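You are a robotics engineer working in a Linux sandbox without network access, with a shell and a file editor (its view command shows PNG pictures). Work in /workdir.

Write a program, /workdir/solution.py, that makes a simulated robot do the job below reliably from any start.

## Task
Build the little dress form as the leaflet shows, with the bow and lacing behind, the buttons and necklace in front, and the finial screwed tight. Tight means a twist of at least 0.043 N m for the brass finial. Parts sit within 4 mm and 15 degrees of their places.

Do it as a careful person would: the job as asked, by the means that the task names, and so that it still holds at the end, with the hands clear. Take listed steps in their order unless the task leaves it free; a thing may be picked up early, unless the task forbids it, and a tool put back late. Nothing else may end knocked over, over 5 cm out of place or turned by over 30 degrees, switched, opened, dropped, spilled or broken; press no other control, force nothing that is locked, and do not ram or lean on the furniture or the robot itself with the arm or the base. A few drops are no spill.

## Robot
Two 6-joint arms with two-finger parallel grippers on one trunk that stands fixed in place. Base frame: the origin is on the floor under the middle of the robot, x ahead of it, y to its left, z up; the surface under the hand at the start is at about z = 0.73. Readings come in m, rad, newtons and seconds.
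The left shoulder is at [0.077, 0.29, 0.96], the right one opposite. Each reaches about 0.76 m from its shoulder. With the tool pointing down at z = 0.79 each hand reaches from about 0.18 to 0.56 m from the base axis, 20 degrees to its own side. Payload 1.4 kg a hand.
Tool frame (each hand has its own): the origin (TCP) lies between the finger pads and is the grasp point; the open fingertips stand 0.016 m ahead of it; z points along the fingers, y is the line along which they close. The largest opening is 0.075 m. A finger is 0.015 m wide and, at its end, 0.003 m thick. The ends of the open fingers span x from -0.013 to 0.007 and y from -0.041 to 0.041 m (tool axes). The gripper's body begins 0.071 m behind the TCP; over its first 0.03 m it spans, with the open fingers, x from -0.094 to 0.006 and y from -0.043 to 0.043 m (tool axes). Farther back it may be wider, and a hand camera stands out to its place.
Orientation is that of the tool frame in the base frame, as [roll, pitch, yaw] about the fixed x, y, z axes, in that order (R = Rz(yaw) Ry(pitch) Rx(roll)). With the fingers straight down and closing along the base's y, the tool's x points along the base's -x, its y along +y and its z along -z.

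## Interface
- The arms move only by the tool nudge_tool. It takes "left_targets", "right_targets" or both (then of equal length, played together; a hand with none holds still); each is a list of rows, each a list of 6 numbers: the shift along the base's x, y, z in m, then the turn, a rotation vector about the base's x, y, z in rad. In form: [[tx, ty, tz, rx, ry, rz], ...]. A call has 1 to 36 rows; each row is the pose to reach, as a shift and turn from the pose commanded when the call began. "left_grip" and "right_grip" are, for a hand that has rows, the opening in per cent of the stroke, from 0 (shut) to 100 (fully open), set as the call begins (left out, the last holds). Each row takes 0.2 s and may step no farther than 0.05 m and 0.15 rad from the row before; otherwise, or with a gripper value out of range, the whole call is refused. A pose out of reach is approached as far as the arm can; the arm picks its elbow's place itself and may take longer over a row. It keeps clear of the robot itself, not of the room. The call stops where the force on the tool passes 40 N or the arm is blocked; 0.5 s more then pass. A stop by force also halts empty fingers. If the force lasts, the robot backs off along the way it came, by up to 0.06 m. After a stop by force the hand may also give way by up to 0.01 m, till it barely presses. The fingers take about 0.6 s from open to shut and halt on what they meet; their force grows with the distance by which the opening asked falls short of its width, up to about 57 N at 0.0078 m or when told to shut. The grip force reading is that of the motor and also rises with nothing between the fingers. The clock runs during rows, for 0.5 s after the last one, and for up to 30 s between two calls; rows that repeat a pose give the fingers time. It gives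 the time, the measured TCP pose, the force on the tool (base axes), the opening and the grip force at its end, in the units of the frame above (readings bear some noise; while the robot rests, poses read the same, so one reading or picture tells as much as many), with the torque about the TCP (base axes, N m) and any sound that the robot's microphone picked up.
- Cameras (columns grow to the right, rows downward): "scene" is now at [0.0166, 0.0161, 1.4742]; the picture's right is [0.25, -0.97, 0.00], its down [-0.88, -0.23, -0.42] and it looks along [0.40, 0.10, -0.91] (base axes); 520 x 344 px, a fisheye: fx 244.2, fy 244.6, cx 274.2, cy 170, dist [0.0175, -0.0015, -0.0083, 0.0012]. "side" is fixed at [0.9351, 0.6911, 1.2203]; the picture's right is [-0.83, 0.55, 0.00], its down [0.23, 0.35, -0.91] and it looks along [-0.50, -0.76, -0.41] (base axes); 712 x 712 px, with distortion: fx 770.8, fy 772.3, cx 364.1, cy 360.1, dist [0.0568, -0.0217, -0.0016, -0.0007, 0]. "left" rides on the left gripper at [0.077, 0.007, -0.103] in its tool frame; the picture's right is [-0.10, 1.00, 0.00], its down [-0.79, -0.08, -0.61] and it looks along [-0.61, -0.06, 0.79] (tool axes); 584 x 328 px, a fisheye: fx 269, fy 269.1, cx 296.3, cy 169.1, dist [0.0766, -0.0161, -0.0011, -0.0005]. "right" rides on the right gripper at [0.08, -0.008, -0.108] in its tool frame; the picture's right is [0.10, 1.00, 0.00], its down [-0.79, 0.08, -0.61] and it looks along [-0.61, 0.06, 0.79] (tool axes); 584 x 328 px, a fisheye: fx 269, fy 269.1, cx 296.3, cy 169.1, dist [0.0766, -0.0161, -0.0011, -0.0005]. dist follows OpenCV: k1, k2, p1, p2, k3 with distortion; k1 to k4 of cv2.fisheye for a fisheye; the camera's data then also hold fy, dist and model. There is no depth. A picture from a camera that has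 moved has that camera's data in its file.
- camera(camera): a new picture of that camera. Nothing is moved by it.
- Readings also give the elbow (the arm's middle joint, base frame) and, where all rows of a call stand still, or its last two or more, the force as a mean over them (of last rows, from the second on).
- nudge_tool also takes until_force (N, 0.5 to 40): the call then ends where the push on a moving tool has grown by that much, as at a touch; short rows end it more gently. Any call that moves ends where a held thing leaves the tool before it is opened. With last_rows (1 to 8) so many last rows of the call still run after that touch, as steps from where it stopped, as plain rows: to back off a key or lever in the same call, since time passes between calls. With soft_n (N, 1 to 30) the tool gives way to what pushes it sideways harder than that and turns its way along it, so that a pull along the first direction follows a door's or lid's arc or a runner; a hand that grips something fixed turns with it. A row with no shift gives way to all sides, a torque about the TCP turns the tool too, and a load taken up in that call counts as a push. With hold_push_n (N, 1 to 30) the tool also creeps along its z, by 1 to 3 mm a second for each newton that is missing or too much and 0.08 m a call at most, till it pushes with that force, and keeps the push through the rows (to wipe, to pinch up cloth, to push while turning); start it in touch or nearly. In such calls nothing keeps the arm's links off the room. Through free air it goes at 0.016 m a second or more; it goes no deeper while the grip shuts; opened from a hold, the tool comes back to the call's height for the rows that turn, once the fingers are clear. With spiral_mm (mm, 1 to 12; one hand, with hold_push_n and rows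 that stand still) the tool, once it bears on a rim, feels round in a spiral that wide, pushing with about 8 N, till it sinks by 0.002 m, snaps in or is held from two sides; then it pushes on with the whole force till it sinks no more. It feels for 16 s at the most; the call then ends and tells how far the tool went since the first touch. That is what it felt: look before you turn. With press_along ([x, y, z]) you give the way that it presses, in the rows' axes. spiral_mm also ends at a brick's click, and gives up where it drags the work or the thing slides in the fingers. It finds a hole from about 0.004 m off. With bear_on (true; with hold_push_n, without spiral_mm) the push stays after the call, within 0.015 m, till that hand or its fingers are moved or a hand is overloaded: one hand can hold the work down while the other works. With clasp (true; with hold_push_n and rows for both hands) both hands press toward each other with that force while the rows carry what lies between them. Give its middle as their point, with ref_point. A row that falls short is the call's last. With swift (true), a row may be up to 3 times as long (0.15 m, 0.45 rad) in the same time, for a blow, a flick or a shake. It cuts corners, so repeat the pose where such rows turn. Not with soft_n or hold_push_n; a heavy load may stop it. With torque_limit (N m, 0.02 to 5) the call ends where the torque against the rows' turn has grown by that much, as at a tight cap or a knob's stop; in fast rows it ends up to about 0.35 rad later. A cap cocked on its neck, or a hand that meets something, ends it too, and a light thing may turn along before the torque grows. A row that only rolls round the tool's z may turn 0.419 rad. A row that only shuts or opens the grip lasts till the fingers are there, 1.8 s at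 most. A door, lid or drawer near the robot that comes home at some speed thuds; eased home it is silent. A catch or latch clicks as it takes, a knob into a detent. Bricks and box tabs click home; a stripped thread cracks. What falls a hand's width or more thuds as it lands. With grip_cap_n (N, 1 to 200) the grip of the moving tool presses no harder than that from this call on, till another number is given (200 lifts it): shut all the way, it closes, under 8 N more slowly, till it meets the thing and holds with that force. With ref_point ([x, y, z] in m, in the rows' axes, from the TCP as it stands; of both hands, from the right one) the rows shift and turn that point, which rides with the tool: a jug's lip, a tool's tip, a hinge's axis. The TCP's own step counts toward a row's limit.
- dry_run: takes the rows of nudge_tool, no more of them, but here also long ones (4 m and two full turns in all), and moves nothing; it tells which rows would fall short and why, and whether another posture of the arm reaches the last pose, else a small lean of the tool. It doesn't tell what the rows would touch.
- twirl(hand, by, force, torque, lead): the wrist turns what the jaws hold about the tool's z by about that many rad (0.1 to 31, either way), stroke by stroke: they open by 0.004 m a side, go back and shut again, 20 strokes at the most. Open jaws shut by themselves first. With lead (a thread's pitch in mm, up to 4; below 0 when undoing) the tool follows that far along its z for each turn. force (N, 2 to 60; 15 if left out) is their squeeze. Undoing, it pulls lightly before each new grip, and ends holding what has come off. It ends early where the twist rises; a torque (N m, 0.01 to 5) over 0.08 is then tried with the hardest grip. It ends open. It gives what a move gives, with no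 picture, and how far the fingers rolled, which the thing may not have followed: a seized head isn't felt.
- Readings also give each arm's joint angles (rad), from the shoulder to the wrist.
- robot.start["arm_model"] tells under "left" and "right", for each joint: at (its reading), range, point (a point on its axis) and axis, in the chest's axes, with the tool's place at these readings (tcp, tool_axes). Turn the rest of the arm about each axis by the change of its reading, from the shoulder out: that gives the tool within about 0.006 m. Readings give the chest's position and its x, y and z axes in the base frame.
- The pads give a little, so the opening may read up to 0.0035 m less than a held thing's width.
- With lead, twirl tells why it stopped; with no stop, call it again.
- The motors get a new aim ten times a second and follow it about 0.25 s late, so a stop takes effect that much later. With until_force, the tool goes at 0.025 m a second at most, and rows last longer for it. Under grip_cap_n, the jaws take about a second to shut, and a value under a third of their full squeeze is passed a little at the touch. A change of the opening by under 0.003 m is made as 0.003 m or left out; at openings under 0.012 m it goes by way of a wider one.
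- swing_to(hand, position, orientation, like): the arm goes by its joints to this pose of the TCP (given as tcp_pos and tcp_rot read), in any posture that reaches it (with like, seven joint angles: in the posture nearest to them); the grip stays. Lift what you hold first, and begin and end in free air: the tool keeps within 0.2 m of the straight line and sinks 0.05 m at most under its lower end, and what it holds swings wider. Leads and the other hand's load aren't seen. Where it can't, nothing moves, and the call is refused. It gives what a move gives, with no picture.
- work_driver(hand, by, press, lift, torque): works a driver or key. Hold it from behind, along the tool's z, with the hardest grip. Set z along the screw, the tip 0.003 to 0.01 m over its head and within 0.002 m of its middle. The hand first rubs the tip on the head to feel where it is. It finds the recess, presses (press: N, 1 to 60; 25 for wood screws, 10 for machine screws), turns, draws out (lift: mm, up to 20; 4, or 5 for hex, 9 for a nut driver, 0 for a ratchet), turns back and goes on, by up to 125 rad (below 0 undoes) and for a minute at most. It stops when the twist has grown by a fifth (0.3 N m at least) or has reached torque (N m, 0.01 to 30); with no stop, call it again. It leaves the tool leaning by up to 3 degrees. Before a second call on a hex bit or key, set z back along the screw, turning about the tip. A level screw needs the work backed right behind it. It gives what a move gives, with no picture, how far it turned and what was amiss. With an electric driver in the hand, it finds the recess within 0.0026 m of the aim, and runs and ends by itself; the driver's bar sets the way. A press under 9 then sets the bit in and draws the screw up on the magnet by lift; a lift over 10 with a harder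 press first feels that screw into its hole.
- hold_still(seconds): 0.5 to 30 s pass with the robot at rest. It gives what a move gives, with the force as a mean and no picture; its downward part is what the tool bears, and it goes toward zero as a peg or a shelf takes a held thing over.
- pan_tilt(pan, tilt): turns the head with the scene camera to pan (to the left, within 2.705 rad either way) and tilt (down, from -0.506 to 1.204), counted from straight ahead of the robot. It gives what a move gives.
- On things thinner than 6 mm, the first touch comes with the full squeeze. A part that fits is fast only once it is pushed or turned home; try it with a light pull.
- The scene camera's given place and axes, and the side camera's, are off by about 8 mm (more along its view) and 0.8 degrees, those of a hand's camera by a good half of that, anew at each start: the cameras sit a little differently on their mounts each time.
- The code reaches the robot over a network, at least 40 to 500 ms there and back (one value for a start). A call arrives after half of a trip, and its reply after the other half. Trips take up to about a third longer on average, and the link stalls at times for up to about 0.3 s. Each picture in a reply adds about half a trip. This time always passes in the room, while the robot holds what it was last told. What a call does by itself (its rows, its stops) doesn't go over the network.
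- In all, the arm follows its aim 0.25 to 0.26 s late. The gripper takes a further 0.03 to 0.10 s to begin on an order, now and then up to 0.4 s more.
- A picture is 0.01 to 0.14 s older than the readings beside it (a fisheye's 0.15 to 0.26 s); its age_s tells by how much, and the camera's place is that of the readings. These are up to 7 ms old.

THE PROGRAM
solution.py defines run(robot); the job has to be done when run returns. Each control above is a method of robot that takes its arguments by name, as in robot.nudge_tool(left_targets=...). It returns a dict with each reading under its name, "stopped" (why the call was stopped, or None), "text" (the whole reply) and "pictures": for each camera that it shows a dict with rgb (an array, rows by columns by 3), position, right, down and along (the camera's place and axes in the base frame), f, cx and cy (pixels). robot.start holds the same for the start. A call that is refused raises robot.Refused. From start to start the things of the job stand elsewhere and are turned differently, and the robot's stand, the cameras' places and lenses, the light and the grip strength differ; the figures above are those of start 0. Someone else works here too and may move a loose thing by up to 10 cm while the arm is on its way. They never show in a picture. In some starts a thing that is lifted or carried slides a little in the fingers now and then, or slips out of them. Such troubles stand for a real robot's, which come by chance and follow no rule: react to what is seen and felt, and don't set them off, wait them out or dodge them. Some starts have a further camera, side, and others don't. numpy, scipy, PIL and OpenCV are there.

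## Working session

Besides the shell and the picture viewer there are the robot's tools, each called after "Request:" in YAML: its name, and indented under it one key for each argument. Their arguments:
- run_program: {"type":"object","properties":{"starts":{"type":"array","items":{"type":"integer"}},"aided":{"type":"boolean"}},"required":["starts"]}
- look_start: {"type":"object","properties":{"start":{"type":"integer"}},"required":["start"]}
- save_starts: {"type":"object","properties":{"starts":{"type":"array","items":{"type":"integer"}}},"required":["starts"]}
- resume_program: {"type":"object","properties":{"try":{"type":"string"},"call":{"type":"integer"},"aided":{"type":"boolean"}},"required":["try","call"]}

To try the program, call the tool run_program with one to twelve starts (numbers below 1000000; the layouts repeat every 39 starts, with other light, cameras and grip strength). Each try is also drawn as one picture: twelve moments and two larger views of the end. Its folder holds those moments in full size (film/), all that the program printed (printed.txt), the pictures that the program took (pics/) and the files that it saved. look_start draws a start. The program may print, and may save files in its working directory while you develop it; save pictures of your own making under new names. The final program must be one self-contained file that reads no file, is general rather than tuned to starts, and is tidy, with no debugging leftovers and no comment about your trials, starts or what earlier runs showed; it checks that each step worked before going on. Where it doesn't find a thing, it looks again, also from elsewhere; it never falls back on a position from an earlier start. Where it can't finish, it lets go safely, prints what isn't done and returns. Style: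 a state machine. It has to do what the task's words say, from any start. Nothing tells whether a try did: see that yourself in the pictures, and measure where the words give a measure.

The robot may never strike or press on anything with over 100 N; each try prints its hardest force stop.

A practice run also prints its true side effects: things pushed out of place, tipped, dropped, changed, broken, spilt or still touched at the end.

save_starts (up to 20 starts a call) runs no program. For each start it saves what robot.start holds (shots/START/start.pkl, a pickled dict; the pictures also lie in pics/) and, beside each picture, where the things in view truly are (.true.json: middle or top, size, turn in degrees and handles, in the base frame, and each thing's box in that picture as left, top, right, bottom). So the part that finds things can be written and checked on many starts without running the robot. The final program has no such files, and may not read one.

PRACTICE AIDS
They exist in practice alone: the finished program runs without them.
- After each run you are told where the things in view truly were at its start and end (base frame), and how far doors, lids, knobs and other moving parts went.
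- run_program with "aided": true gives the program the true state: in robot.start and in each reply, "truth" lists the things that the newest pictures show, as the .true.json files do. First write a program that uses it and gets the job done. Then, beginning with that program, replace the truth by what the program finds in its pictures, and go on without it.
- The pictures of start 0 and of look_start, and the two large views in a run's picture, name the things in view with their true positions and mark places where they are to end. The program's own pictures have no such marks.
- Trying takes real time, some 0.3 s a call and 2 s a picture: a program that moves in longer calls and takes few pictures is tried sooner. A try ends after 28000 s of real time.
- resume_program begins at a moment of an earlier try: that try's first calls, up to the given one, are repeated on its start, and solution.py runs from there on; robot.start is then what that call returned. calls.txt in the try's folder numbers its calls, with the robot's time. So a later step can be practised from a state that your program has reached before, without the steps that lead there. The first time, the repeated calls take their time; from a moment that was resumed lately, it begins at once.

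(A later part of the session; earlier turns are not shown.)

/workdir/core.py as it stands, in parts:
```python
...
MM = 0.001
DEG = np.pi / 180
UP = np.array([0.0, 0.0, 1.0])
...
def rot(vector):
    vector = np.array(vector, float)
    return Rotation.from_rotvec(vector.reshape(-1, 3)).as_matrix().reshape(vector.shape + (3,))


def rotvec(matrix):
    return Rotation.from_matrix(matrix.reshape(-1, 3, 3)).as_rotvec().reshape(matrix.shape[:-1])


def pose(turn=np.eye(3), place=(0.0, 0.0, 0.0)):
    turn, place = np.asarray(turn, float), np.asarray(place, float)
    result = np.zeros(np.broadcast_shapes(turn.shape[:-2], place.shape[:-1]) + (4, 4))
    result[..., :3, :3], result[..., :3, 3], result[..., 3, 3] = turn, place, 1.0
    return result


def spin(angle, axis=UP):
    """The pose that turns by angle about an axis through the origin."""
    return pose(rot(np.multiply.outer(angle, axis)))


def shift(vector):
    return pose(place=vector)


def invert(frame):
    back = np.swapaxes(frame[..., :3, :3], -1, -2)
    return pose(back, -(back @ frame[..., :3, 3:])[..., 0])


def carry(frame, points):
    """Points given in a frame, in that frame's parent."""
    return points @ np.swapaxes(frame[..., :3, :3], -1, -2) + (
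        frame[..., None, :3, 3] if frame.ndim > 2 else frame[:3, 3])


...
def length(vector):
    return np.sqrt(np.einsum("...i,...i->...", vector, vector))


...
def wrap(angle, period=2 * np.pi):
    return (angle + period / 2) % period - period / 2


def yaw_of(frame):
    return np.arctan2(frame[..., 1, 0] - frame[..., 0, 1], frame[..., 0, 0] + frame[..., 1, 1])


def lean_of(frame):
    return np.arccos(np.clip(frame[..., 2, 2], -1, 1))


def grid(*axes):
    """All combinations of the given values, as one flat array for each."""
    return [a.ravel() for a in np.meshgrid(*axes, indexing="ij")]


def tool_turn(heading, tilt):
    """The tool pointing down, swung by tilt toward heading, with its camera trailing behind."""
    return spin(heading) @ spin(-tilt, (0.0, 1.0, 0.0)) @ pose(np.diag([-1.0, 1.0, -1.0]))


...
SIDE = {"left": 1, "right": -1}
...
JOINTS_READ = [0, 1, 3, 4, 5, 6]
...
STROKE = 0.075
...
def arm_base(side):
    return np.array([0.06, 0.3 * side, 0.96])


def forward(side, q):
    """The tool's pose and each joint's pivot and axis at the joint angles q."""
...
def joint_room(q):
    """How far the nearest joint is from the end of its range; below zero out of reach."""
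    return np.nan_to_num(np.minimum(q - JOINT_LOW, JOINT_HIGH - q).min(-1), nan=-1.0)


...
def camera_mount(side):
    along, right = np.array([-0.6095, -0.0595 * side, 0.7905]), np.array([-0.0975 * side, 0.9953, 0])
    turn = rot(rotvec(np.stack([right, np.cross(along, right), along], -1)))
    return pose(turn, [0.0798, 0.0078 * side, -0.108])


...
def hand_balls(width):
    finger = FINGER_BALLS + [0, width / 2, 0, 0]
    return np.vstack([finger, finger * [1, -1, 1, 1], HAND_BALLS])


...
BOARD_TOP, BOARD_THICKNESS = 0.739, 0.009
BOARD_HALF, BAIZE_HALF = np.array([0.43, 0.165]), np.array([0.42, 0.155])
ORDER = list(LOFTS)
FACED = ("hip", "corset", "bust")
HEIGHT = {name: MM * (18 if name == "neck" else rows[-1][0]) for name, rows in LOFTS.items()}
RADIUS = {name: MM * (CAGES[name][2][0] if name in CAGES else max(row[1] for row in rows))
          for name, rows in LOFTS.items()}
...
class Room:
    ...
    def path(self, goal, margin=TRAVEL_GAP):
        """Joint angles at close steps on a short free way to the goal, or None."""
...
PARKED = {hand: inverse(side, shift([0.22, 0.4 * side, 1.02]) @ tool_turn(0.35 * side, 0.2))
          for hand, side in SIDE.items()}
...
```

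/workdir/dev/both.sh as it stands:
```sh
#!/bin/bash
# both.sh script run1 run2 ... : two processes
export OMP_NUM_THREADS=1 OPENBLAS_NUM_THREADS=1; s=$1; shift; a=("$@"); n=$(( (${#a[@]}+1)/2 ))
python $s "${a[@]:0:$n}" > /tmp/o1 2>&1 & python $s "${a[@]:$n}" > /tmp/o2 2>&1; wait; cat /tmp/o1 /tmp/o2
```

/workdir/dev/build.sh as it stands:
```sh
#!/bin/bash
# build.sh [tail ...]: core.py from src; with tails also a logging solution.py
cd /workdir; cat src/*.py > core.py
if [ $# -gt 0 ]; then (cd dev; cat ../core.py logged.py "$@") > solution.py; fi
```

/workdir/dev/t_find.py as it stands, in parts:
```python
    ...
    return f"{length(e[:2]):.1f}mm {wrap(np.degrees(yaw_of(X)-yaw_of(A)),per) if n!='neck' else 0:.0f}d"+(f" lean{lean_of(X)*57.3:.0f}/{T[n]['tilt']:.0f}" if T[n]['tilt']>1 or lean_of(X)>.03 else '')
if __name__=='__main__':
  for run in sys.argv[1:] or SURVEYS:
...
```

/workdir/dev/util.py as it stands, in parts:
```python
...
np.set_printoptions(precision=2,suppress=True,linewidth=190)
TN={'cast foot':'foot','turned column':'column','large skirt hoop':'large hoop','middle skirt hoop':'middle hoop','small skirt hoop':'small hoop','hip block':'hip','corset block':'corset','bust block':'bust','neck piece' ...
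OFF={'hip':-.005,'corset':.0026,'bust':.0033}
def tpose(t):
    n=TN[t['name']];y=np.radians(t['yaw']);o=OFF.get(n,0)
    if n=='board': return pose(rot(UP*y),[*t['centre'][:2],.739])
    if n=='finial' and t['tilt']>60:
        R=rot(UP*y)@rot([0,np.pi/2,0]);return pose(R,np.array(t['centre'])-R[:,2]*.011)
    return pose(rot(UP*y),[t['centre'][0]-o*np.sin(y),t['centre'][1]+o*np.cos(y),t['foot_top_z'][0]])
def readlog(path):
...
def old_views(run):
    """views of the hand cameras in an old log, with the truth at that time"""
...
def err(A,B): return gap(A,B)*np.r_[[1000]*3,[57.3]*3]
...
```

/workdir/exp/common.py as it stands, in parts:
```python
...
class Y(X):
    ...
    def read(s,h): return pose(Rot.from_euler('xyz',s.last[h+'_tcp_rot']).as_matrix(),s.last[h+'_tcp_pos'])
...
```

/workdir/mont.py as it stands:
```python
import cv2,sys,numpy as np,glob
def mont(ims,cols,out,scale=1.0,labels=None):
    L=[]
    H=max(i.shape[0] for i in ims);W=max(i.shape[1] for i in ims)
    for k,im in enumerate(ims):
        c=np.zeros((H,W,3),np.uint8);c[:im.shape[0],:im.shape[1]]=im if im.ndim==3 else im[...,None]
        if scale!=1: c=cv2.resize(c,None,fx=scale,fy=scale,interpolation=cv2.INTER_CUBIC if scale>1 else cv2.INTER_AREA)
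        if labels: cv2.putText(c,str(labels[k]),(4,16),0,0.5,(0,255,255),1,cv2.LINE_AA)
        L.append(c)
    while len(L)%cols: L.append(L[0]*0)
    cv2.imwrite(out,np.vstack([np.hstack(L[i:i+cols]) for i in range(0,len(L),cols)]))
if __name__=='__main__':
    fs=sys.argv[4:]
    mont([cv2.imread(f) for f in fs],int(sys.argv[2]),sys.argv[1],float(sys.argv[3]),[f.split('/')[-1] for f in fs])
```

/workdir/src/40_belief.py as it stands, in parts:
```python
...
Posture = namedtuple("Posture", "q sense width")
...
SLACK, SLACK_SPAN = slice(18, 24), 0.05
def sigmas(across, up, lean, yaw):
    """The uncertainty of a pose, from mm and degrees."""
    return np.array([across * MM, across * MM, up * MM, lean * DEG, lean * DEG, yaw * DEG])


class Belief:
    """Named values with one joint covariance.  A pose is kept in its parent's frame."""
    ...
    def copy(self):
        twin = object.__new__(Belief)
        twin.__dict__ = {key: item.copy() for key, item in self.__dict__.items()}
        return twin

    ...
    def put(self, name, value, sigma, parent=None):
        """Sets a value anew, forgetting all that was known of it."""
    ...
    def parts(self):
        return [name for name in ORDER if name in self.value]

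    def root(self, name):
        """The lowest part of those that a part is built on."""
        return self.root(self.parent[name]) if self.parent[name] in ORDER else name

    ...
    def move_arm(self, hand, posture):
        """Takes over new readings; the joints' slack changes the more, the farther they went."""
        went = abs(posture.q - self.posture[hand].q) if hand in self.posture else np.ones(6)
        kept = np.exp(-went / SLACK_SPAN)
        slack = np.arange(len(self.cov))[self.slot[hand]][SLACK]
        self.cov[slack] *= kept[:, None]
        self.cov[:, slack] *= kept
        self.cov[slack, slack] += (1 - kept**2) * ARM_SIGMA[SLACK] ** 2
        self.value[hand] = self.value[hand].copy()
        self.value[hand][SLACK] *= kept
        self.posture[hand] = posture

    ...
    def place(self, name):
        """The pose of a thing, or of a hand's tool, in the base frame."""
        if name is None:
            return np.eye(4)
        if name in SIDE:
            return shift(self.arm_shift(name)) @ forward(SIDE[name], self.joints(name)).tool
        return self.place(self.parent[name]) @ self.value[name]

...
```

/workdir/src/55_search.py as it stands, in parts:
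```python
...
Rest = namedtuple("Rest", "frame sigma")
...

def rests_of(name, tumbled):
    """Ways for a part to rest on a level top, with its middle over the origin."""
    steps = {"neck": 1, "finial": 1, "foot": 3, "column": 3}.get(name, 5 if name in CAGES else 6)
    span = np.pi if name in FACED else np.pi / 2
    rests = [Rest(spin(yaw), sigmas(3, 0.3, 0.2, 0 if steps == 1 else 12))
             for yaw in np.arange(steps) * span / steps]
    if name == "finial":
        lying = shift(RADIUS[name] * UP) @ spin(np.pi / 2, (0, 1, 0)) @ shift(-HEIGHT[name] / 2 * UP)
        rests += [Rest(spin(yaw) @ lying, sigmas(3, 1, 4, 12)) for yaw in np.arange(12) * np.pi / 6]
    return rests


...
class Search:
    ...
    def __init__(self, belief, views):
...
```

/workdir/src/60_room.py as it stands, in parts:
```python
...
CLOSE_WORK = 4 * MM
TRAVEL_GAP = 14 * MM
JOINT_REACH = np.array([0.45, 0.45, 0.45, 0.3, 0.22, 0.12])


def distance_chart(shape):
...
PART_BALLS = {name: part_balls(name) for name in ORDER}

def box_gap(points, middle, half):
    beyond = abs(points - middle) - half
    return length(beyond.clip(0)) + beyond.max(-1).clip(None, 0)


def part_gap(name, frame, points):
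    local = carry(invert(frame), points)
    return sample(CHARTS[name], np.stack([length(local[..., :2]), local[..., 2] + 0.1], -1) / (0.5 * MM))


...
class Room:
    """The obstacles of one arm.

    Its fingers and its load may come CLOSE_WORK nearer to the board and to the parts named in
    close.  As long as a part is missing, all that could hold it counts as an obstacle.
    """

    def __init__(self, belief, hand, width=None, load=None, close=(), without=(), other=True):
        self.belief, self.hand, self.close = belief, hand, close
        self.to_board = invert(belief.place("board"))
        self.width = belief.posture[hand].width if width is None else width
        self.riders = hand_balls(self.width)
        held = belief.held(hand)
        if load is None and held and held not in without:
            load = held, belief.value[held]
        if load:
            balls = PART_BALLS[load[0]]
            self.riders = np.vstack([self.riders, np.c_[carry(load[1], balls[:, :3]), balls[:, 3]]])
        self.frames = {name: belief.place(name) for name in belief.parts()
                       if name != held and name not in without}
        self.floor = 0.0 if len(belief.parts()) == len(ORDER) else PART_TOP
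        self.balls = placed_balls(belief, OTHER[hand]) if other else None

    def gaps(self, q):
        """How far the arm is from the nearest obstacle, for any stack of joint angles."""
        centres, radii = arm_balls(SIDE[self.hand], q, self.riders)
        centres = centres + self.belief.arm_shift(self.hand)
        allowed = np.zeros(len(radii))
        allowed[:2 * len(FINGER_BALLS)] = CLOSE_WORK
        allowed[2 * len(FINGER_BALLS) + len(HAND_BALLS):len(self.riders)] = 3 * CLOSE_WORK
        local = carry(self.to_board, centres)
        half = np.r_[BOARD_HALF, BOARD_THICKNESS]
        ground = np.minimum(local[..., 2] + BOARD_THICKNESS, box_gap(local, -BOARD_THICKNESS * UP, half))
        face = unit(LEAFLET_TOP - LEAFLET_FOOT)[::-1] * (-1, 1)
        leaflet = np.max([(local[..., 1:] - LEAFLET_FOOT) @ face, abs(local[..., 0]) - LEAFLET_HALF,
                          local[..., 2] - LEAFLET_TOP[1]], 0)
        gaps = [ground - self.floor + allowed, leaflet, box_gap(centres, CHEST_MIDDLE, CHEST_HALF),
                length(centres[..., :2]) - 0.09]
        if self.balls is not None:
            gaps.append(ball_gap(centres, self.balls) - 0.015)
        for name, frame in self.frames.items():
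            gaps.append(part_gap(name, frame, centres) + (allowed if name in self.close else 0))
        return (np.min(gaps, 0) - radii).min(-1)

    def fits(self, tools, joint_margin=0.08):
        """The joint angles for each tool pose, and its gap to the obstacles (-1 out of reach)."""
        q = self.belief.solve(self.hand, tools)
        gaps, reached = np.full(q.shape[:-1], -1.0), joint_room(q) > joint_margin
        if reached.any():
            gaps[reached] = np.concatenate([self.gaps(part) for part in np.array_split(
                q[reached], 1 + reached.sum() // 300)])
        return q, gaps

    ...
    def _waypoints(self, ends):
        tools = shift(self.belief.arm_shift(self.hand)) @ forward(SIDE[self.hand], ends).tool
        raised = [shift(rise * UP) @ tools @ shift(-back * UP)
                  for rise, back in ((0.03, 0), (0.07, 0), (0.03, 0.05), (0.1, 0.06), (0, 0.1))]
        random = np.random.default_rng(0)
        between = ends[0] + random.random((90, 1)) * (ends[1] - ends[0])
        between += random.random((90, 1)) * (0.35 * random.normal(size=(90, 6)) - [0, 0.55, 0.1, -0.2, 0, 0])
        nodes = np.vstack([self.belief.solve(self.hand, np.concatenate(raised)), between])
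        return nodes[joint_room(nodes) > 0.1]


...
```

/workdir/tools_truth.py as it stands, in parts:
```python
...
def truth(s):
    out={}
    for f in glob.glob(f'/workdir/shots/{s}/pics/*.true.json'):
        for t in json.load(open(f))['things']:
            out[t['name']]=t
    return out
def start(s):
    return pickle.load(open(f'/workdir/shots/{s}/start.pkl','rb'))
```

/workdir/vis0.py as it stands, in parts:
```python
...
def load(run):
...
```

```bash
cd /workdir; cat exp/common.py exp/build.py | head -220; ls exp; ls runs
```

```text
import numpy as np, pickle, time, sys
sys.path.insert(0,'/workdir')
from scipy.spatial.transform import Rotation as Rot
from kin1 import ik, ok, toolR
class X:
    def __init__(s,robot):
        s.robot=robot; s.LOG=[('start',{},robot.start)]; s.last=robot.start
        s.T={t['name']:t for t in robot.start.get('truth',[])}
    def call(s,name,quiet=True,**k):
        try: r=getattr(s.robot,name)(**k)
        except s.robot.Refused as e:
            print('refused',name,e); return None
        if r.get('stopped') or not quiet: print(name,r.get('t'),r.get('stopped'))
        s.LOG.append((name,k,r))
        if 't' in r: s.last=r
        return r
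    def swing(s,h,p,R):
        return s.call('swing_to',hand=h,position=list(map(float,p)),orientation=Rot.from_matrix(R).as_euler('xyz').tolist())
    def save(s): pickle.dump(s.LOG,open('log.pkl','wb'))
from ba0 import fk, mount
from vis0 import pose, inv, rot, rz, app, tpose, diff
SD={'left':1,'right':-1}
class Y(X):
    def __init__(s,robot,run):
        X.__init__(s,robot); s.cal={h:pickle.load(open(f'/tmp/cal_{run}_{h}.pkl','rb')) for h in SD}; s.cmd={h:s.read(h) for h in SD}
    def read(s,h): return pose(Rot.from_euler('xyz',s.last[h+'_tcp_rot']).as_matrix(),s.last[h+'_tcp_pos'])
    def nominal(s,h,T):
        o=s.cal[h];q=ik(SD[h],T[:3,3]-o['bt'],T[:3,:3])
        if q is None: return None
        tau=fk(SD[h],q)[3];q=q-o['off']-o['comp']*tau-o['gs']*np.tanh(tau/.05)
        return fk(SD[h],q)[0] if ok(q,0.02) else None
    def true(s,h):
        T=s.read(h);o=s.cal[h];q=ik(SD[h],T[:3,3],T[:3,:3]);tau=fk(SD[h],q)[3]
        return pose(p=o['bt'])@fk(SD[h],q+o['off']+o['comp']*tau+o['gs']*np.tanh(tau/.05))[0]
    def go(s,h,T):
        N=s.nominal(h,T)
        if N is None: print('unreachable',h,T[:3,3]); return None
        r=s.swing(h,N[:3,3],N[:3,:3])
        if r: s.cmd[h]=N
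        return r
    def rows(s,h,Ns,**k):
        C=s.cmd[h];rows=[np.r_[N[:3,3]-C[:3,3],Rot.from_matrix(N[:3,:3]@C[:3,:3].T).as_rotvec()].tolist() for N in Ns]
        if 'grip' in k: k[h+'_grip']=k.pop('grip')
        r=s.call('nudge_tool',**{h+'_targets':rows},**k)
        if r: s.cmd[h]=Ns[-1] if not r['stopped'] else s.read(h)
        return r
    def line(s,h,T,ds=.02,da=.1,**k):
        N=s.nominal(h,T)
        if N is None: print('unreachable',h,T[:3,3]); return None
        C=s.cmd[h];d=N[:3,3]-C[:3,3];w=Rot.from_matrix(N[:3,:3]@C[:3,:3].T).as_rotvec()
        n=min(36,int(max(np.linalg.norm(d)/ds,np.linalg.norm(w)/da))+1)
        return s.rows(h,[pose(rot(w*t)@C[:3,:3],C[:3,3]+d*t) for t in np.arange(1,n+1)/n],**k)
    def grip(s,h,g,**k): return s.rows(h,[s.cmd[h]],grip=g,**k)
    def err(s,h,T):
        A=s.true(h);return np.r_[(A[:3,3]-T[:3,3])*1000,np.degrees(Rot.from_matrix(A[:3,:3]@T[:3,:3].T).as_rotvec())].round(2)
    def pic(s,h,tag=''):
        r=s.call('camera',camera=h);r['tag']=tag;return r
def TP(p,az,tilt): return pose(toolR(np.radians(az),np.radians(tilt)),p)
np.set_printoptions(precision=4,suppress=True,linewidth=170)
def tr(r,*ns):
    return [(t['name'][:9],t['centre'],t['yaw'],t['tilt']) for t in r.get('truth',[]) if any(n in t['name'] for n in ns)]
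def see(x,cam,tag,*ns):
    r=x.pic(cam,tag)
    for t in r.get('truth',[]): x.T[t['name']]=t
    if ns: print(tag,tr(r,*ns))
    return r
from kin1 import LO,HI
ORDER=['cast foot','turned column','large skirt hoop','middle skirt hoop','small skirt hoop','hip block','corset block','bust block','neck piece']
def margin(h,T):
    q=ik(SD[h],T[:3,3],T[:3,:3])
    if q is None: return -1
    return min((q-LO).min(),(HI-q).min(),q[2]-.65)
def up(T,d):
    U=T.copy();U[2,3]+=d;return U
import sys; sys.path.insert(0,'/workdir/exp')
from common import *
def run(robot):
    x=Y(robot,'005_start2')
    try: body(x)
    finally: x.save()
H={'turned column':41,'large skirt hoop':33,'middle skirt hoop':33,'small skirt hoop':33,'hip block':39,'corset block':43,'bust block':45,'neck piece':26}
OFF={'hip block':-.005,'corset block':.002,'bust block':.001}
PARK={'left':TP([.30,.30,.95],0,10),'right':TP([.30,-.30,.95],0,10)}
def axis(t):
    y=np.radians(t['yaw']);o=OFF.get(t['name'],0)
    return np.array([t['centre'][0]-o*np.sin(y),t['centre'][1]+o*np.cos(y),t['foot_top_z'][0]])
def tcp(n,p,az,tilt):
    if n=='neck piece': g=.011;b=.010
    else: g=H[n]/1000-.0055;b=.011
    T=TP(p+[0,0,g],az,tilt);T[:3,3]-=b*T[:3,2]-.003*T[:3,0]*(1-min(1,tilt/30));return T
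def plan(n,p0,y0,p1,ys,tilts=range(0,51,5),hands=SD):
    best=None
    for h in hands:
        for k in range(4):
            for t in tilts:
                A=tcp(n,p0,y0+90*k,t);m=min(margin(h,A),margin(h,up(A,.04)))
                if m<.12: continue
                for y in ys:
                    B=tcp(n,p1,y+90*k,t);mm=min(m,margin(h,B),margin(h,up(B,.035)))
                    s=min(mm,.4)-abs(t-25)*.003
                    if mm>.12 and (best is None or s>best[0]): best=(s,h,A,B,t,y)
    return best
def move(x,n,b,stack):
    s,h,A,B,t,y=b;print(n,h,t,y,round(s,2))
    x.grip(h,60 if n=='neck piece' else 35);x.go(h,up(A,.04));c0=axis(x.T[n]);see(x,h,'above')
    if np.linalg.norm(c0-axis(x.T[n]))>.005: print('moved');x.go(h,PARK[h]);return False
    x.line(h,A,ds=.01);x.line(h,A);see(x,h,'at')
    r=x.grip(h,0);print('  width',r[h+'_width']);see(x,h,'held');x.line(h,up(A,.04));see(x,h,'  lifted',n)
    top=B[2,3]+.035
    for T in (up(A,max(.04,min(top-A[2,3],.1))),):
        if margin(h,T)>.05: x.line(h,T)
    if stack is not None:
        M=up(B,.035);d=np.r_[M[:2,3]-[.06,.3*SD[h]],0];M[:3,3]-=d/np.linalg.norm(d)*.13;M[2,3]+=.01
        x.go(h,M);see(x,h,'mid');x.line(h,up(B,.035));see(x,h,'over')
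    else: x.go(h,up(B,.035))
    A=up(B,.015);x.line(h,A);x.line(h,A);see(x,h,'  before',n)
    if stack is not None:
        B=B.copy();B[:2,3]+=stack[:2]-axis(x.T[n])[:2];A=up(B,.015);x.line(h,A);x.line(h,A);see(x,h,'  before',n)
    x.line(h,up(B,-.001),ds=.002,until_force=8);print('  ',x.err(h,B));see(x,h,'down')
    x.grip(h,60 if n=='neck piece' else 35);x.line(h,up(B,.035));see(x,h,'  released',n)
    if stack is not None: x.line(h,M);see(x,h,'back')
    x.go(h,PARK[h]);return True
def body(x):
    for h in SD: x.go(h,PARK[h])
    f=np.array([.4728,-.0452,.755])
    for n in ORDER[1:]:
        t=x.T[n];ys=[-135] if 'block' in n else [-135+90*k for k in range(4)]
        b=plan(n,axis(t),t['yaw'],f,ys)
        if b is None:
            b=plan(n,axis(t),t['yaw'],np.array([.53,.10,.739]),range(0,360,15),range(0,61,5)) 
            cand=[y for y in range(0,360,15) if plan(n,np.array([.53,.10,.739]),y,f,ys)]
            b=plan(n,axis(t),t['yaw'],np.array([.53,.10,.739]),cand,range(0,61,5))
            if b is None: print('no plan',n);return
            move(x,n,b,None);t=x.T[n];b=plan(n,axis(t),t['yaw'],f,ys)
        if not move(x,n,b,f):
            t=x.T[n];b=plan(n,axis(t),t['yaw'],f,ys);move(x,n,b,f)
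        f[2]+=H[n]/1000-.011
def G(p,az,tilt,b=.011):
    T=TP(p,az,tilt);T[:3,3]-=b*T[:3,2];return T
__pycache__
build.py
common.py
003_start6
004_start6
005_start1
005_start2
006_start2
007_start2
008_start2
009_start2
010_start2
011_start2
012_start2
013_start2
014_start2
015_start2
016_start2
017_start2
018_start2
019_start2
020_start2
021_start2
022_start2
023_start0
023_start1
024_start10
024_start16
024_start17
024_start19
024_start23
024_start27
024_start29
024_start32
024_start36
024_start5
024_start6
024_start7
```

View /workdir/start0/pics/000_side.png

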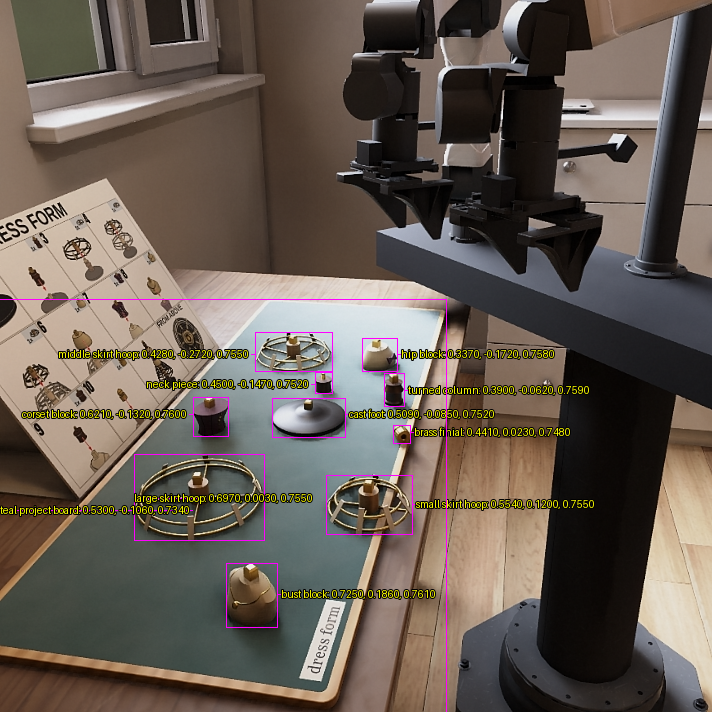

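```bash
cd /workdir/dev; export OMP_NUM_THREADS=1 OPENBLAS_NUM_THREADS=1; cat > t_creep.py <<'E'
from util import *
for run in ['024_start7','018_start2']:
    L=readlog(f'/workdir/runs/{run}/log.pkl');out={h:[] for h in SIDE}
    for name,k,r in L:
        if 't' in r: last=r
        if name=='camera' and k['camera'] in SIDE:
            h=k['camera'];p=r['pictures'][h];C=pose(rot(rotvec(np.stack([p[x] for x in ('right','down','along')],-1))),p['position'])
            T=forward(SIDE[h],np.array(last[h+'_joint angles'])[JOINTS_READ]).tool
            out[h].append(err(camera_mount(SIDE[h]),invert(T)@C))
    for h in SIDE:
        a=np.array(out[h]);print(run,h,len(a),'median',np.median(a,0),'sd',a.std(0),'max',abs(a-np.median(a,0)).max(0))
print(p.keys(),r.keys())
E
python t_creep.py
```

```text
024_start7 left 5 median [ 0.32 -0.1  -0.14 -0.06  0.06 -0.02] sd [0.1  0.43 0.34 0.03 0.06 0.03] max [0.21 0.67 0.65 0.05 0.08 0.06]
024_start7 right 5 median [ 0.31  0.87 -0.04 -0.07  0.01 -0.07] sd [0.6  0.29 0.32 0.07 0.05 0.03] max [1.24 0.51 0.57 0.16 0.07 0.05]
018_start2 left 65 median [-0.08  0.25  0.27 -0.04 -0.02 -0.03] sd [0.35 0.3  0.25 0.05 0.06 0.06] max [1.19 0.64 0.69 0.15 0.17 0.27]
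018_start2 right 49 median [-0.06 -0.62 -0.02 -0.03  0.02 -0.07] sd [0.45 0.45 0.41 0.06 0.05 0.08] max [1.38 1.25 1.33 0.13 0.11 0.4 ]
dict_keys(['position', 'right', 'down', 'along', 'f', 'cx', 'cy', 'fy', 'dist', 'model', 'age_s', 'rgb']) dict_keys(['stopped', 'text', 't', 'left_tcp_pos', 'left_tcp_rot', 'left_ft_force', 'left_mean force', 'left_wrist_torque', 'left_width', 'left_finger_force', 'left_joint angles', 'left_elbow', 'right_tcp_pos', 'right_tcp_rot', 'right_ft_force', 'right_mean force', 'right_wrist_torque', 'right_width', 'right_finger_force', 'right_joint angles', 'right_elbow', 'chest position', 'chest axes', 'head pan, tilt', 'truth', 'pictures'])
```

```bash
cd /workdir/dev; export OMP_NUM_THREADS=1 OPENBLAS_NUM_THREADS=1; cat > t_creep.py <<'E'
from util import *
np.set_printoptions(precision=3)
def cam(p): return pose(rot(rotvec(np.stack([p[x] for x in ('right','down','along')],-1))),p['position'])
def tcp(r,h): return pose(Rotation.from_euler('xyz',r[h+'_tcp_rot']).as_matrix(),r[h+'_tcp_pos'])
for s in (0,1,2,3):
    st=pickle.load(open(f'/workdir/shots/{s}/start.pkl','rb'))
    for h in SIDE: print(s,h,err(camera_mount(SIDE[h]),invert(tcp(st,h))@cam(st['pictures'][h])))
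print(st['pictures']['left']['position'],st['pictures']['left']['right'],st['left_tcp_pos'],st['left_tcp_rot'],st['left_joint angles'])
for run in ['018_start2']:
    L=readlog(f'/workdir/runs/{run}/log.pkl');out={h:[] for h in SIDE};o2={h:[] for h in SIDE}
    for name,k,r in L:
        if 't' in r:
            last=r
            for h in SIDE: o2[h].append(err(forward(SIDE[h],np.array(last[h+'_joint angles'])[JOINTS_READ]).tool,tcp(r,h)))
        if name=='camera' and k['camera'] in SIDE:
            h=k['camera'];out[h].append(err(camera_mount(SIDE[h]),invert(tcp(last,h))@cam(r['pictures'][h])))
    for h in SIDE:
        a=np.array(out[h]);print(run,h,len(a),'median',np.median(a,0),'sd',a.std(0),'max',abs(a-np.median(a,0)).max(0))
        a=np.array(o2[h]);print('   fk',np.median(a,0),'sd',a.std(0),'max',abs(a-np.median(a,0)).max(0))
E
python t_creep.py
```

```text
0 left [-3.271 -0.146  4.772 -0.055 -0.01  -0.063]
0 right [-0.949 -0.006  0.063 -0.059 -0.003  0.023]
1 left [-0.303 -0.114  0.112  0.09   0.043  0.133]
1 right [ 0.387 -0.779  0.264  0.053 -0.028  0.13 ]
2 left [-0.31  -0.029 -0.024  0.005  0.038 -0.089]
2 right [-0.503 -0.067 -0.405  0.036  0.028 -0.109]
3 left [-0.304 -0.416  0.293 -0.026  0.164 -0.092]
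3 right [ 0.614 -0.583 -0.231 -0.037  0.087 -0.063]
[0.238 0.112 1.067] [0.099 0.995 0.002] [0.3179, 0.104, 0.9593] [3.14, 0.004, 3.138] [0.578, 0.339, 0.0, 1.51, 1.292, 1.574, 0.574]
018_start2 left 65 median [-0.036  0.204  0.224 -0.035  0.015 -0.017] sd [0.261 0.279 0.194 0.047 0.049 0.041] max [1.263 1.37  0.583 0.114 0.175 0.198]
   fk [ 0.023  0.005  0.088  0.001 -0.016  0.007] sd [0.28  0.224 0.307 0.058 0.063 0.07 ] max [0.829 0.797 1.275 0.158 0.178 0.166]
018_start2 right 49 median [-0.093 -0.584  0.004 -0.043 -0.    -0.064] sd [0.403 0.399 0.354 0.053 0.039 0.056] max [1.406 1.336 1.045 0.124 0.107 0.298]
   fk [-0.037  0.017 -0.147  0.013  0.023 -0.021] sd [0.201 0.222 0.266 0.037 0.057 0.063] max [0.877 0.749 0.92  0.121 0.204 0.191]
```

```bash
cd /workdir/dev; export OMP_NUM_THREADS=1 OPENBLAS_NUM_THREADS=1; cat > /tmp/a.py <<'E'
import sys; sys.path.insert(0,'/workdir/dev')
from util import *
V=old_views('009_start2')
for i,v in enumerate(V): print(i,v.hand,v.tag,v.truth.get('neck',{}).get('centre'),v.truth.get('neck',{}).get('yaw'),v.truth.get('neck',{}).get('tilt'),'neck' in v.now)
E
python /tmp/a.py; ls ../runs/009_start2 ../runs/009_start2/pics
```

```text
0 right above neck [0.511, -0.162, 0.752] -125.0 0 True
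1 right above neck [0.511, -0.162, 0.752] -125.0 0 True
2 right at neck [0.511, -0.162, 0.752] -125.0 0 True
3 right neck held [0.511, -0.162, 0.752] -125.0 0 True
4 right neck tilted [0.404, -0.011, 0.946] -120.0 60 True
5 left neck under [0.404, -0.011, 0.946] -120.0 60 True
6 left neck under [0.404, -0.011, 0.946] -120.0 60 True
7 left neck above [0.474, -0.045, 0.784] -136.0 0 True
8 left neck on [0.473, -0.045, 0.768] -136.0 0 True
9 right neck released [0.473, -0.045, 0.768] -136.0 0 True
10 right neck released [0.473, -0.045, 0.768] -136.0 0 True
../runs/009_start2:
calls.txt
film
film.png
log.pkl
pics
printed.txt
solution.py

../runs/009_start2/pics:
000_left.json
000_left.png
000_right.json
000_right.png
000_scene.json
000_scene.png
000_side.json
000_side.png
004_right.json
004_right.png
008_right.json
008_right.png
011_right.json
011_right.png
013_right.json
013_right.png
019_right.json
019_right.png
021_left.json
021_left.png
023_left.json
023_left.png
030_left.json
030_left.png
033_left.json
033_left.png
035_right.json
035_right.png
037_right.json
037_right.png
```

```bash
cd /workdir/dev; cat > /tmp/a.py <<'E'
import cv2,numpy as np
ims=[cv2.imread(f'/workdir/runs/009_start2/pics/{n}.png') for n in ('021_left','023_left','013_right','030_left')]
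ims=[cv2.resize((255*(i/255.)**.7).astype(np.uint8),None,fx=1.4,fy=1.4,interpolation=cv2.INTER_CUBIC) for i in ims]
cv2.imwrite('/tmp/v.png',np.vstack([np.hstack(ims[:2]),np.hstack(ims[2:])]))
E
python /tmp/a.py
```

```text
(no output)
```

View /tmp/v.png

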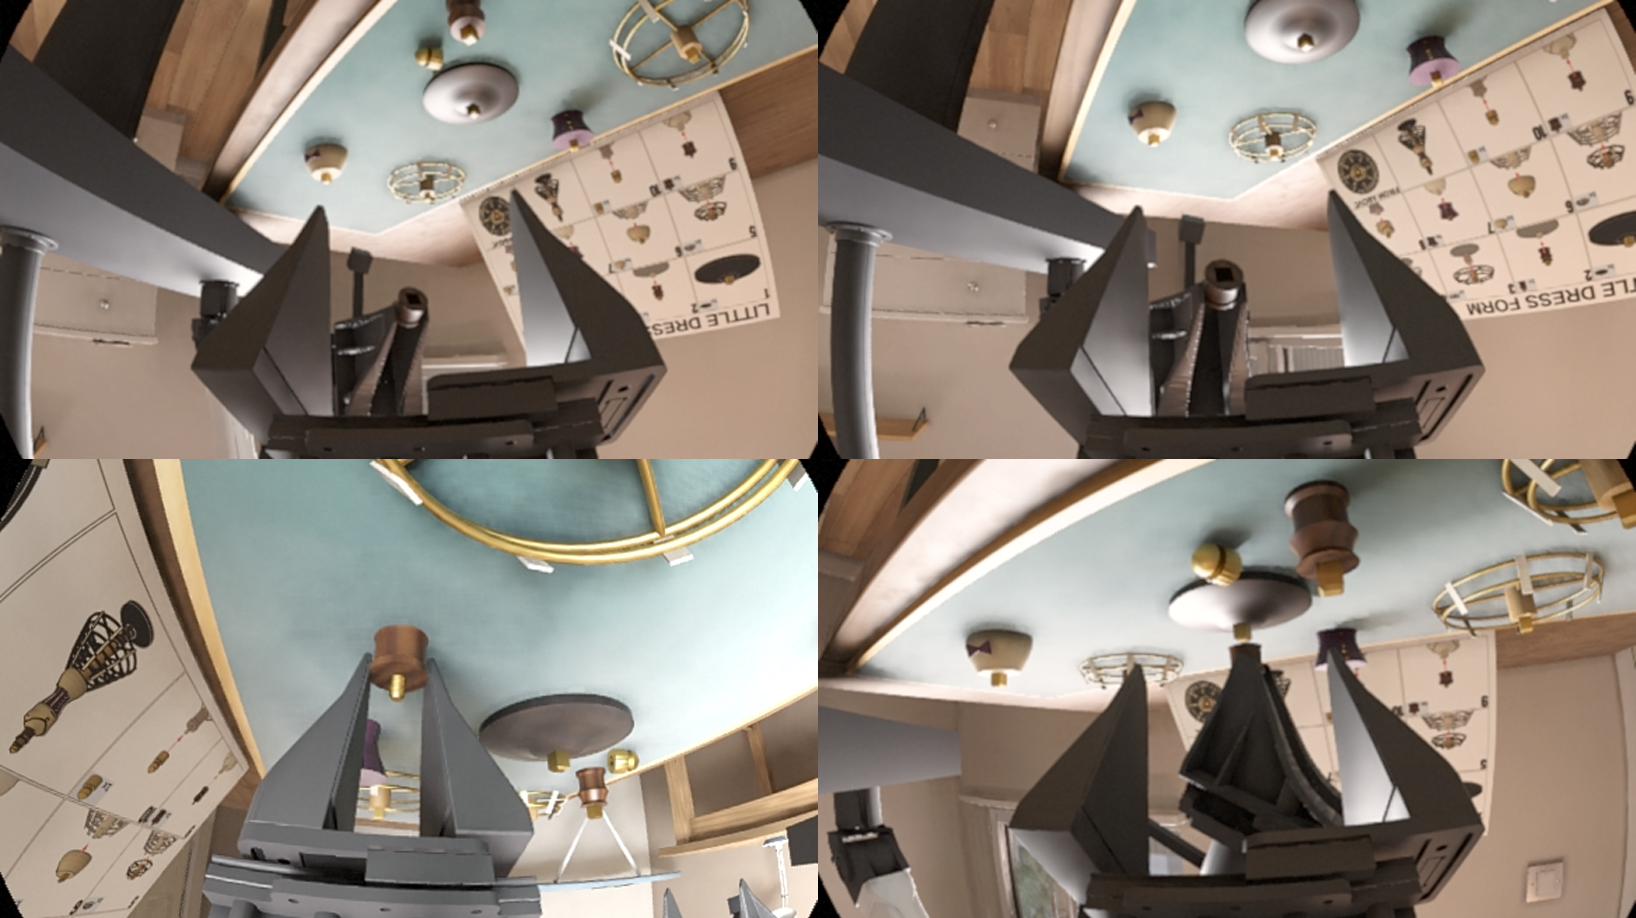

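```bash
cd /workdir; cat > src/80_plans.py <<'E'
# ---------------------------------------------------------------------------------------
# Grasps, and the choice of a move.
# ---------------------------------------------------------------------------------------

GRIP_POINT = np.array([0.0, 0.0, 11.5 * MM])
LIFT = 0.04
WORK_GAP = 4.5 * MM
ROUND = ("neck", "finial")
OPENING = {name: 0.028 for name in ORDER} | {"neck": 0.042, "finial": 0.034}
GRIP_HEIGHT = {name: HEIGHT[name] + 8.6 * MM for name in ORDER} | {"neck": 11 * MM, "finial": 8.5 * MM}
ROUND_STEP = 15 * DEG
# Over how many such steps the hand has to be able to turn a part at its seat.
SWEEP_STEPS = {"neck": 7, "finial": 8}
EASY_ENOUGH = 0.12

Move = namedtuple("Move", "ease name hand turn grasp spot")


def like_turns(name):
    """The turns about its axis that leave a part looking the same."""
    step = 2 * np.pi if name in FACED else ROUND_STEP if name in ROUND else np.pi / 2
    return spin(np.arange(0, 2 * np.pi - 0.01, step))


def grasps_of(name):
    """Tool poses, in a part's frame, that take it by its peg, or by its body if it has none."""
    heading, tilt = grid(np.arange(4 if name in FACED else 1) * np.pi / 2, np.arange(-60, 71, 5) * DEG)
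    grasps = shift(GRIP_HEIGHT[name] * UP) @ tool_turn(heading, tilt) @ shift(-GRIP_POINT)
    balls = hand_balls(OPENING[name])
    return grasps[(part_gap(name, np.eye(4), carry(grasps, balls[:, :3])) - balls[:, 3]).min(-1) > 0.5 * MM]


GRASPS = {name: grasps_of(name) for name in ORDER}


def work_room(belief, hand, name):
    return Room(belief, hand, OPENING[name], without=(name,), other=False)


def ease_of(room, tools):
    """From 0 (not at all) to 1: how well an arm can work at each tool pose and straight above it."""
    q, gaps = room.fits(tools, WORK_JOINT_ROOM)
    ease, free = np.zeros(gaps.shape), gaps > WORK_GAP
    tools = tools[free]
    q_above, gaps_above = room.fits(shift(LIFT * UP) @ tools, WORK_JOINT_ROOM)
    joints = np.minimum(room.joint_room(q[free]), room.joint_room(q_above))
    tilt = np.arctan2(-tools[:, 2, 0], -tools[:, 2, 2])
    ease[free] = ((joints / 0.35).clip(0, 1) * ((gaps_above - WORK_GAP) / 0.02).clip(0, 1)
                  / (1 + ((tilt - 0.5) / 0.8) ** 2 + (tools[:, 2, 1] / 0.3) ** 2))
    return ease


def grasp_ease(belief, hand, name, frames, wanted=True, sweep=1):
    """The ease of each wanted grasp on a part in each pose, and the like turn that gives it."""
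    turns, wanted = like_turns(name), np.broadcast_to(wanted, len(GRASPS[name]))
    table = np.zeros(frames.shape[:-2] + (len(turns), len(wanted)))
    tools = frames[..., None, None, :, :] @ turns[:, None] @ GRASPS[name][wanted]
    table[..., wanted] = ease_of(work_room(belief, hand, name), tools)
    table = ndimage.minimum_filter1d(table, sweep, axis=-2, mode="wrap")
    return table.max(-2), turns[table.argmax(-2)]


def below(name):
    return ORDER[ORDER.index(name) - 1]


def is_built(belief, name):
    return name in belief.value and belief.root(name) == "foot"


def seat_of(belief, name):
    """Where a part belongs: upright on the one below it, turned like that one and the foot."""
    under = belief.place(below(name))
    yaw = yaw_of(under) + np.clip(wrap(yaw_of(belief.place("foot")) - yaw_of(under)), -2 * DEG, 2 * DEG)
    return shift(carry(under, HEIGHT[below(name)] * UP)) @ spin(yaw)


def built_up_to(belief, name):
    """A copy of the belief in which it is this part's turn."""
    future = belief.copy()
    for each in ORDER[1:ORDER.index(name)]:
        if not is_built(future, each):
            future.put(each, shift(HEIGHT[below(each)] * UP), np.zeros(6), below(each))
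    return future


def seat_ease(future, hand, name):
    return grasp_ease(future, hand, name, seat_of(future, name), sweep=SWEEP_STEPS.get(name, 1))[0]


def beside_stack(future, name, frames):
    """Whether a part in these poses can be lifted without touching what has been built."""
    widest = max(RADIUS[each] for each in ORDER if is_built(future, each))
    away = length((carry(frames, HEIGHT[name] / 2 * UP[None])[..., 0, :] - future.place("foot")[:3, 3])[..., :2])
    return (away > widest + RADIUS[name] + 8 * MM) | (widest <= RADIUS["foot"])


def best_move(moves):
    move = max(moves, key=lambda each: each.ease, default=None)
    return move if move and move.ease > 0 else None


def direct_move(belief, name):
    """The best way to take a part straight to its seat when it is its turn, or None."""
    future, moves = built_up_to(belief, name), []
    frame = belief.place(name)
    if not beside_stack(future, name, frame) or (name == "finial" and lean_of(frame) > 0.2):
        return None
    for hand in SIDE:
        here, turns = grasp_ease(future, hand, name, frame)
        ease = np.minimum(here, seat_ease(future, hand, name)) + 0.1 * here
        best = np.argmax(ease * (ease > 0.1 * here))
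        if ease[best] > 0.1 * here[best]:
            moves.append(Move(ease[best], name, hand, turns[best], GRASPS[name][best], None))
    return best_move(moves)


def free_spots(belief, name, count, random):
    """Upright poses on the board, within reach and with room round them, turned at random."""
    half = BAIZE_HALF - RADIUS[name] - 5 * MM
    x, y, yaw = random.uniform(np.r_[-half, 0], np.r_[half, 2 * np.pi], (12 * count, 3)).T
    spots = belief.place("board") @ shift(np.c_[x, y, 0 * x]) @ spin(yaw)
    places = spots[:, :3, 3]
    free = np.min([length((places - arm_base(side))[:, :2]) for side in SIDE.values()], 0) < 0.56
    for other in belief.parts():
        if other != name:
            size = RADIUS["large hoop"] + 0.015 if other == "foot" else RADIUS[other]
            free &= length((places - belief.place(other)[:3, 3])[:, :2]) > size + RADIUS[name] + 0.02
    return spots[free][:count]


def onward_ease(belief, name, spots):
    """How easily a part could be taken to its seat from each of some spots."""
    future, ease = built_up_to(belief, name), np.zeros(len(spots))
    for hand in SIDE:
        seat = seat_ease(future, hand, name)
        there = grasp_ease(future, hand, name, spots, seat > 0.5 * seat.max())[0]
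        ease = np.maximum(ease, np.minimum(there, seat).max(-1))
    return ease


def moves_to(belief, name, spots):
    """For each spot, the best move that takes a part there."""
    moves = [[] for _ in spots]
    for hand in SIDE:
        here, turns = grasp_ease(belief, hand, name, belief.place(name))
        there, spot_turns = grasp_ease(belief, hand, name, spots, here > 0)
        ease = np.minimum(here, there) + 0.1 * there * (here > 0)
        for i, best in enumerate(ease.argmax(-1)):
            moves[i].append(Move(ease[i, best], name, hand, turns[best], GRASPS[name][best],
                                 spots[i] @ spot_turns[i, best]))
    return [max(pair, key=lambda move: move.ease) for pair in moves]


def staging_move(belief, name, random, may_stay_lying=True):
    """The best way to put a part where it can be taken to its seat from, or None."""
    spots = free_spots(belief, name, 60 if name in ROUND else 250, random)
    onward, lying = onward_ease(belief, name, spots), lean_of(belief.place(name)) > 1
    spots, onward = spots[onward > EASY_ENOUGH], onward[onward > EASY_ENOUGH]
    if lying:
        lean = random.choice([0, 10 * DEG, 20 * DEG], len(spots))
        spots = spots @ shift(np.outer(RADIUS[name] * np.sin(lean), UP)) @ spin(lean, (0, 1, 0))
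    moves = moves_to(belief, name, spots)
    move = best_move(each._replace(ease=each.ease * later) for each, later in zip(moves, onward))
    if move or not (lying and may_stay_lying):
        return move
    spots = free_spots(belief, name, 40, random) @ lying_pose(name)
    for move in sorted(moves_to(belief, name, spots), key=lambda each: -each.ease)[:6]:
        later = belief.copy()
        later.put(name, move.spot, np.zeros(6))
        if move.ease > 0 and staging_move(later, name, random, False):
            return move
    return None


E
python - <<'E'
import re
p='/workdir/src/60_room.py';s=open(p).read()
s=s.replace('''TRAVEL_GAP = 14 * MM
''','''TRAVEL_GAP = 14 * MM
STACK_PADDING = 6 * MM
WORK_JOINT_ROOM = 0.08
''')
s=s.replace('''    Its fingers and its load may come CLOSE_WORK nearer to the board and to the parts named in
    close.  As long as a part is missing, all that could hold it counts as an obstacle.
''','''    Its fingers and its load may come CLOSE_WORK nearer to the board, and what has been built
    gets a wider berth.  As long as a part is missing, all that could hold it is an obstacle.
''')
s=s.replace('''    def __init__(self, belief, hand, width=None, load=None, close=(), without=(), other=True):
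        self.belief, self.hand, self.close = belief, hand, close
''','''    def __init__(self, belief, hand, width=None, without=(), other=True):
        self.belief, self.hand = belief, hand
''')
s=s.replace('''        self.width = belief.posture[hand].width if width is None else width
        self.riders = hand_balls(self.width)
        held = belief.held(hand)
        if load is None and held and held not in without:
            load = held, belief.value[held]
        if load:
            balls = PART_BALLS[load[0]]
            self.riders = np.vstack([self.riders, np.c_[carry(load[1], balls[:, :3]), balls[:, 3]]])
''','''        self.riders = hand_balls(belief.posture[hand].width if width is None else width)
        held = belief.held(hand)
        if held and held not in without:
            self.riders = np.vstack([self.riders, moved_balls(belief.value[held], PART_BALLS[held])])
''')
s=s.replace('''            gaps.append(part_gap(name, frame, centres) + (allowed if name in self.close else 0))
''','''            gaps.append(part_gap(name, frame, centres) - STACK_PADDING * (self.belief.parent[name] in ORDER))
''')
s=s.replace('''    def fits(self, tools, joint_margin=0.08):''','''    def joint_room(self, q):
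        return joint_room(q - self.belief.value[self.hand][:6])

    def fits(self, tools, joint_margin):''')
s=s.replace("gaps, reached = np.full(q.shape[:-1], -1.0), joint_room(q) > joint_margin","gaps, reached = np.full(q.shape[:-1], -1.0), self.joint_room(q) > joint_margin")
s=s.replace("return nodes[joint_room(nodes) > 0.1]","return nodes[self.joint_room(nodes) > WORK_JOINT_ROOM]")
s=s.replace('''def box_gap(''','''def moved_balls(frame, balls):
    return np.c_[carry(frame, balls[:, :3]), balls[:, 3]]


def box_gap(''')
open(p,'w').write(s)
p='/workdir/src/55_search.py';s=open(p).read()
s=s.replace('''        lying = shift(RADIUS[name] * UP) @ spin(np.pi / 2, (0, 1, 0)) @ shift(-HEIGHT[name] / 2 * UP)
        rests += [Rest(spin(yaw) @ lying, sigmas(3, 1, 4, 12)) for yaw in np.arange(12) * np.pi / 6]
''','''        rests += [Rest(spin(yaw) @ lying_pose(name), sigmas(3, 1, 4, 12)) for yaw in np.arange(12) * np.pi / 6]
''')
s=s.replace('''def rests_of(''','''def lying_pose(name):
    return shift(RADIUS[name] * UP) @ spin(np.pi / 2, (0, 1, 0)) @ shift(-HEIGHT[name] / 2 * UP)


def rests_of(''')
open(p,'w').write(s)
p='/workdir/src/40_belief.py';s=open(p).read()
s=s.replace("kept = np.exp(-went / SLACK_SPAN)\n        slack","kept = 0.95 * np.exp(-went / SLACK_SPAN)\n        slack")
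open(p,'w').write(s)
E
bash dev/build.sh; cd dev; cat > t_plan.py <<'E'
from util import *
import tools_truth as tt
def truth_belief(s):
    T={TN[n]:t for n,t in tt.truth(s).items() if n in TN};b=Belief()
    for h in SIDE: b.move_arm(h,Posture(PARKED[h],np.zeros(6),STROKE))
    B=tpose(T['board']);b.put('board',B,np.zeros(6))
    for n in ORDER:
        X=invert(B)@tpose(T[n]);t=T[n]
        if 3<t['tilt']<60:
            spot=X[:2,3];beyond=abs(spot)-BOARD_HALF;out=np.r_[np.sign(spot)*(beyond==beyond.max()),0]
            X=shift(np.r_[spot,-.003])@spin(t['tilt']*DEG,np.cross(UP,out))@pose(X[:3,:3])
        b.put(n,X,np.zeros(6),'board')
    return b
def tilt_of(T): return np.degrees(np.arctan2(-T[2,0],-T[2,2]))
if __name__=='__main__':
  for s in map(int,sys.argv[1:]):
    b=truth_belief(s);o=[];t0=time.time();R=np.random.default_rng(0)
    for n in ORDER[:0:-1]:
        m=direct_move(b,n)
        if m is None or m.ease<EASY_ENOUGH:
            for k in range(3):
                t1=time.time();m2=staging_move(b,n,R)
                if m2 is None: o.append(f'{n[:3]} NOSTAGE({m.ease if m else 0:.2f})');break
                o.append(f'{n[:3]}>{m2.hand[0]}{tilt_of(b.place(n)@m2.turn@m2.grasp):.0f}/{tilt_of(m2.spot@m2.grasp):.0f}:{m2.ease:.2f}({time.time()-t1:.0f}s)')
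                X=m2.spot
                if lean_of(X)<1: X=shift(np.r_[X[:2,3],BOARD_TOP])@spin(yaw_of(X))
                b.put(n,invert(b.place('board'))@X,np.zeros(6),'board')
                if lean_of(X)<1: break
    o.append('||')
    for n in ORDER[1:]:
        m=direct_move(b,n);o.append(f'{m.hand[0]}{tilt_of(m.grasp):.0f}:{m.ease:.1f}' if m else n[:3]+':NONE')
    print(s,' '.join(o),f'{time.time()-t0:.0f}s')
E
head -20 ../tools_truth.py; bash both.sh t_plan.py 0 1 2 3 4 5
```

```text
import json,glob,pickle,numpy as np
def truth(s):
    out={}
    for f in glob.glob(f'/workdir/shots/{s}/pics/*.true.json'):
        for t in json.load(open(f))['things']:
            out[t['name']]=t
    return out
def start(s):
    return pickle.load(open(f'/workdir/shots/{s}/start.pkl','rb'))
0 fin NOSTAGE(0.00) nec NOSTAGE(0.00) bus NOSTAGE(0.00) lar NOSTAGE(0.00) || l30:1.1 lar:NONE r30:1.1 l35:1.1 r35:0.6 r30:1.1 bus:NONE nec:NONE fin:NONE 1s
1 fin NOSTAGE(0.00) nec NOSTAGE(0.00) || l30:1.1 l30:1.1 r30:1.1 l30:1.1 r30:1.1 l30:1.1 l35:0.7 nec:NONE fin:NONE 1s
2 fin NOSTAGE(0.00) nec NOSTAGE(0.00) bus>l40/40:1.04(0s) || l30:1.1 l45:1.0 r30:1.1 l30:1.1 r40:0.4 r30:1.1 r30:1.1 nec:NONE fin:NONE 1s
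3 fin NOSTAGE(0.00) nec NOSTAGE(0.00) || l30:1.1 l40:1.0 r30:1.1 l30:1.1 r35:1.0 r30:1.1 l35:1.1 nec:NONE fin:NONE 1s
4 fin NOSTAGE(0.00) nec NOSTAGE(0.00) bus>l30/30:1.10(0s) || l30:1.1 l30:1.1 l30:1.1 l30:1.1 r40:0.7 r30:1.1 l30:1.1 nec:NONE fin:NONE 1s
5 fin NOSTAGE(0.00) nec NOSTAGE(0.00) lar NOSTAGE(0.00) || l30:1.1 lar:NONE r30:1.1 l35:1.1 r20:0.8 r30:1.1 l45:1.0 nec:NONE fin:NONE 1s
```

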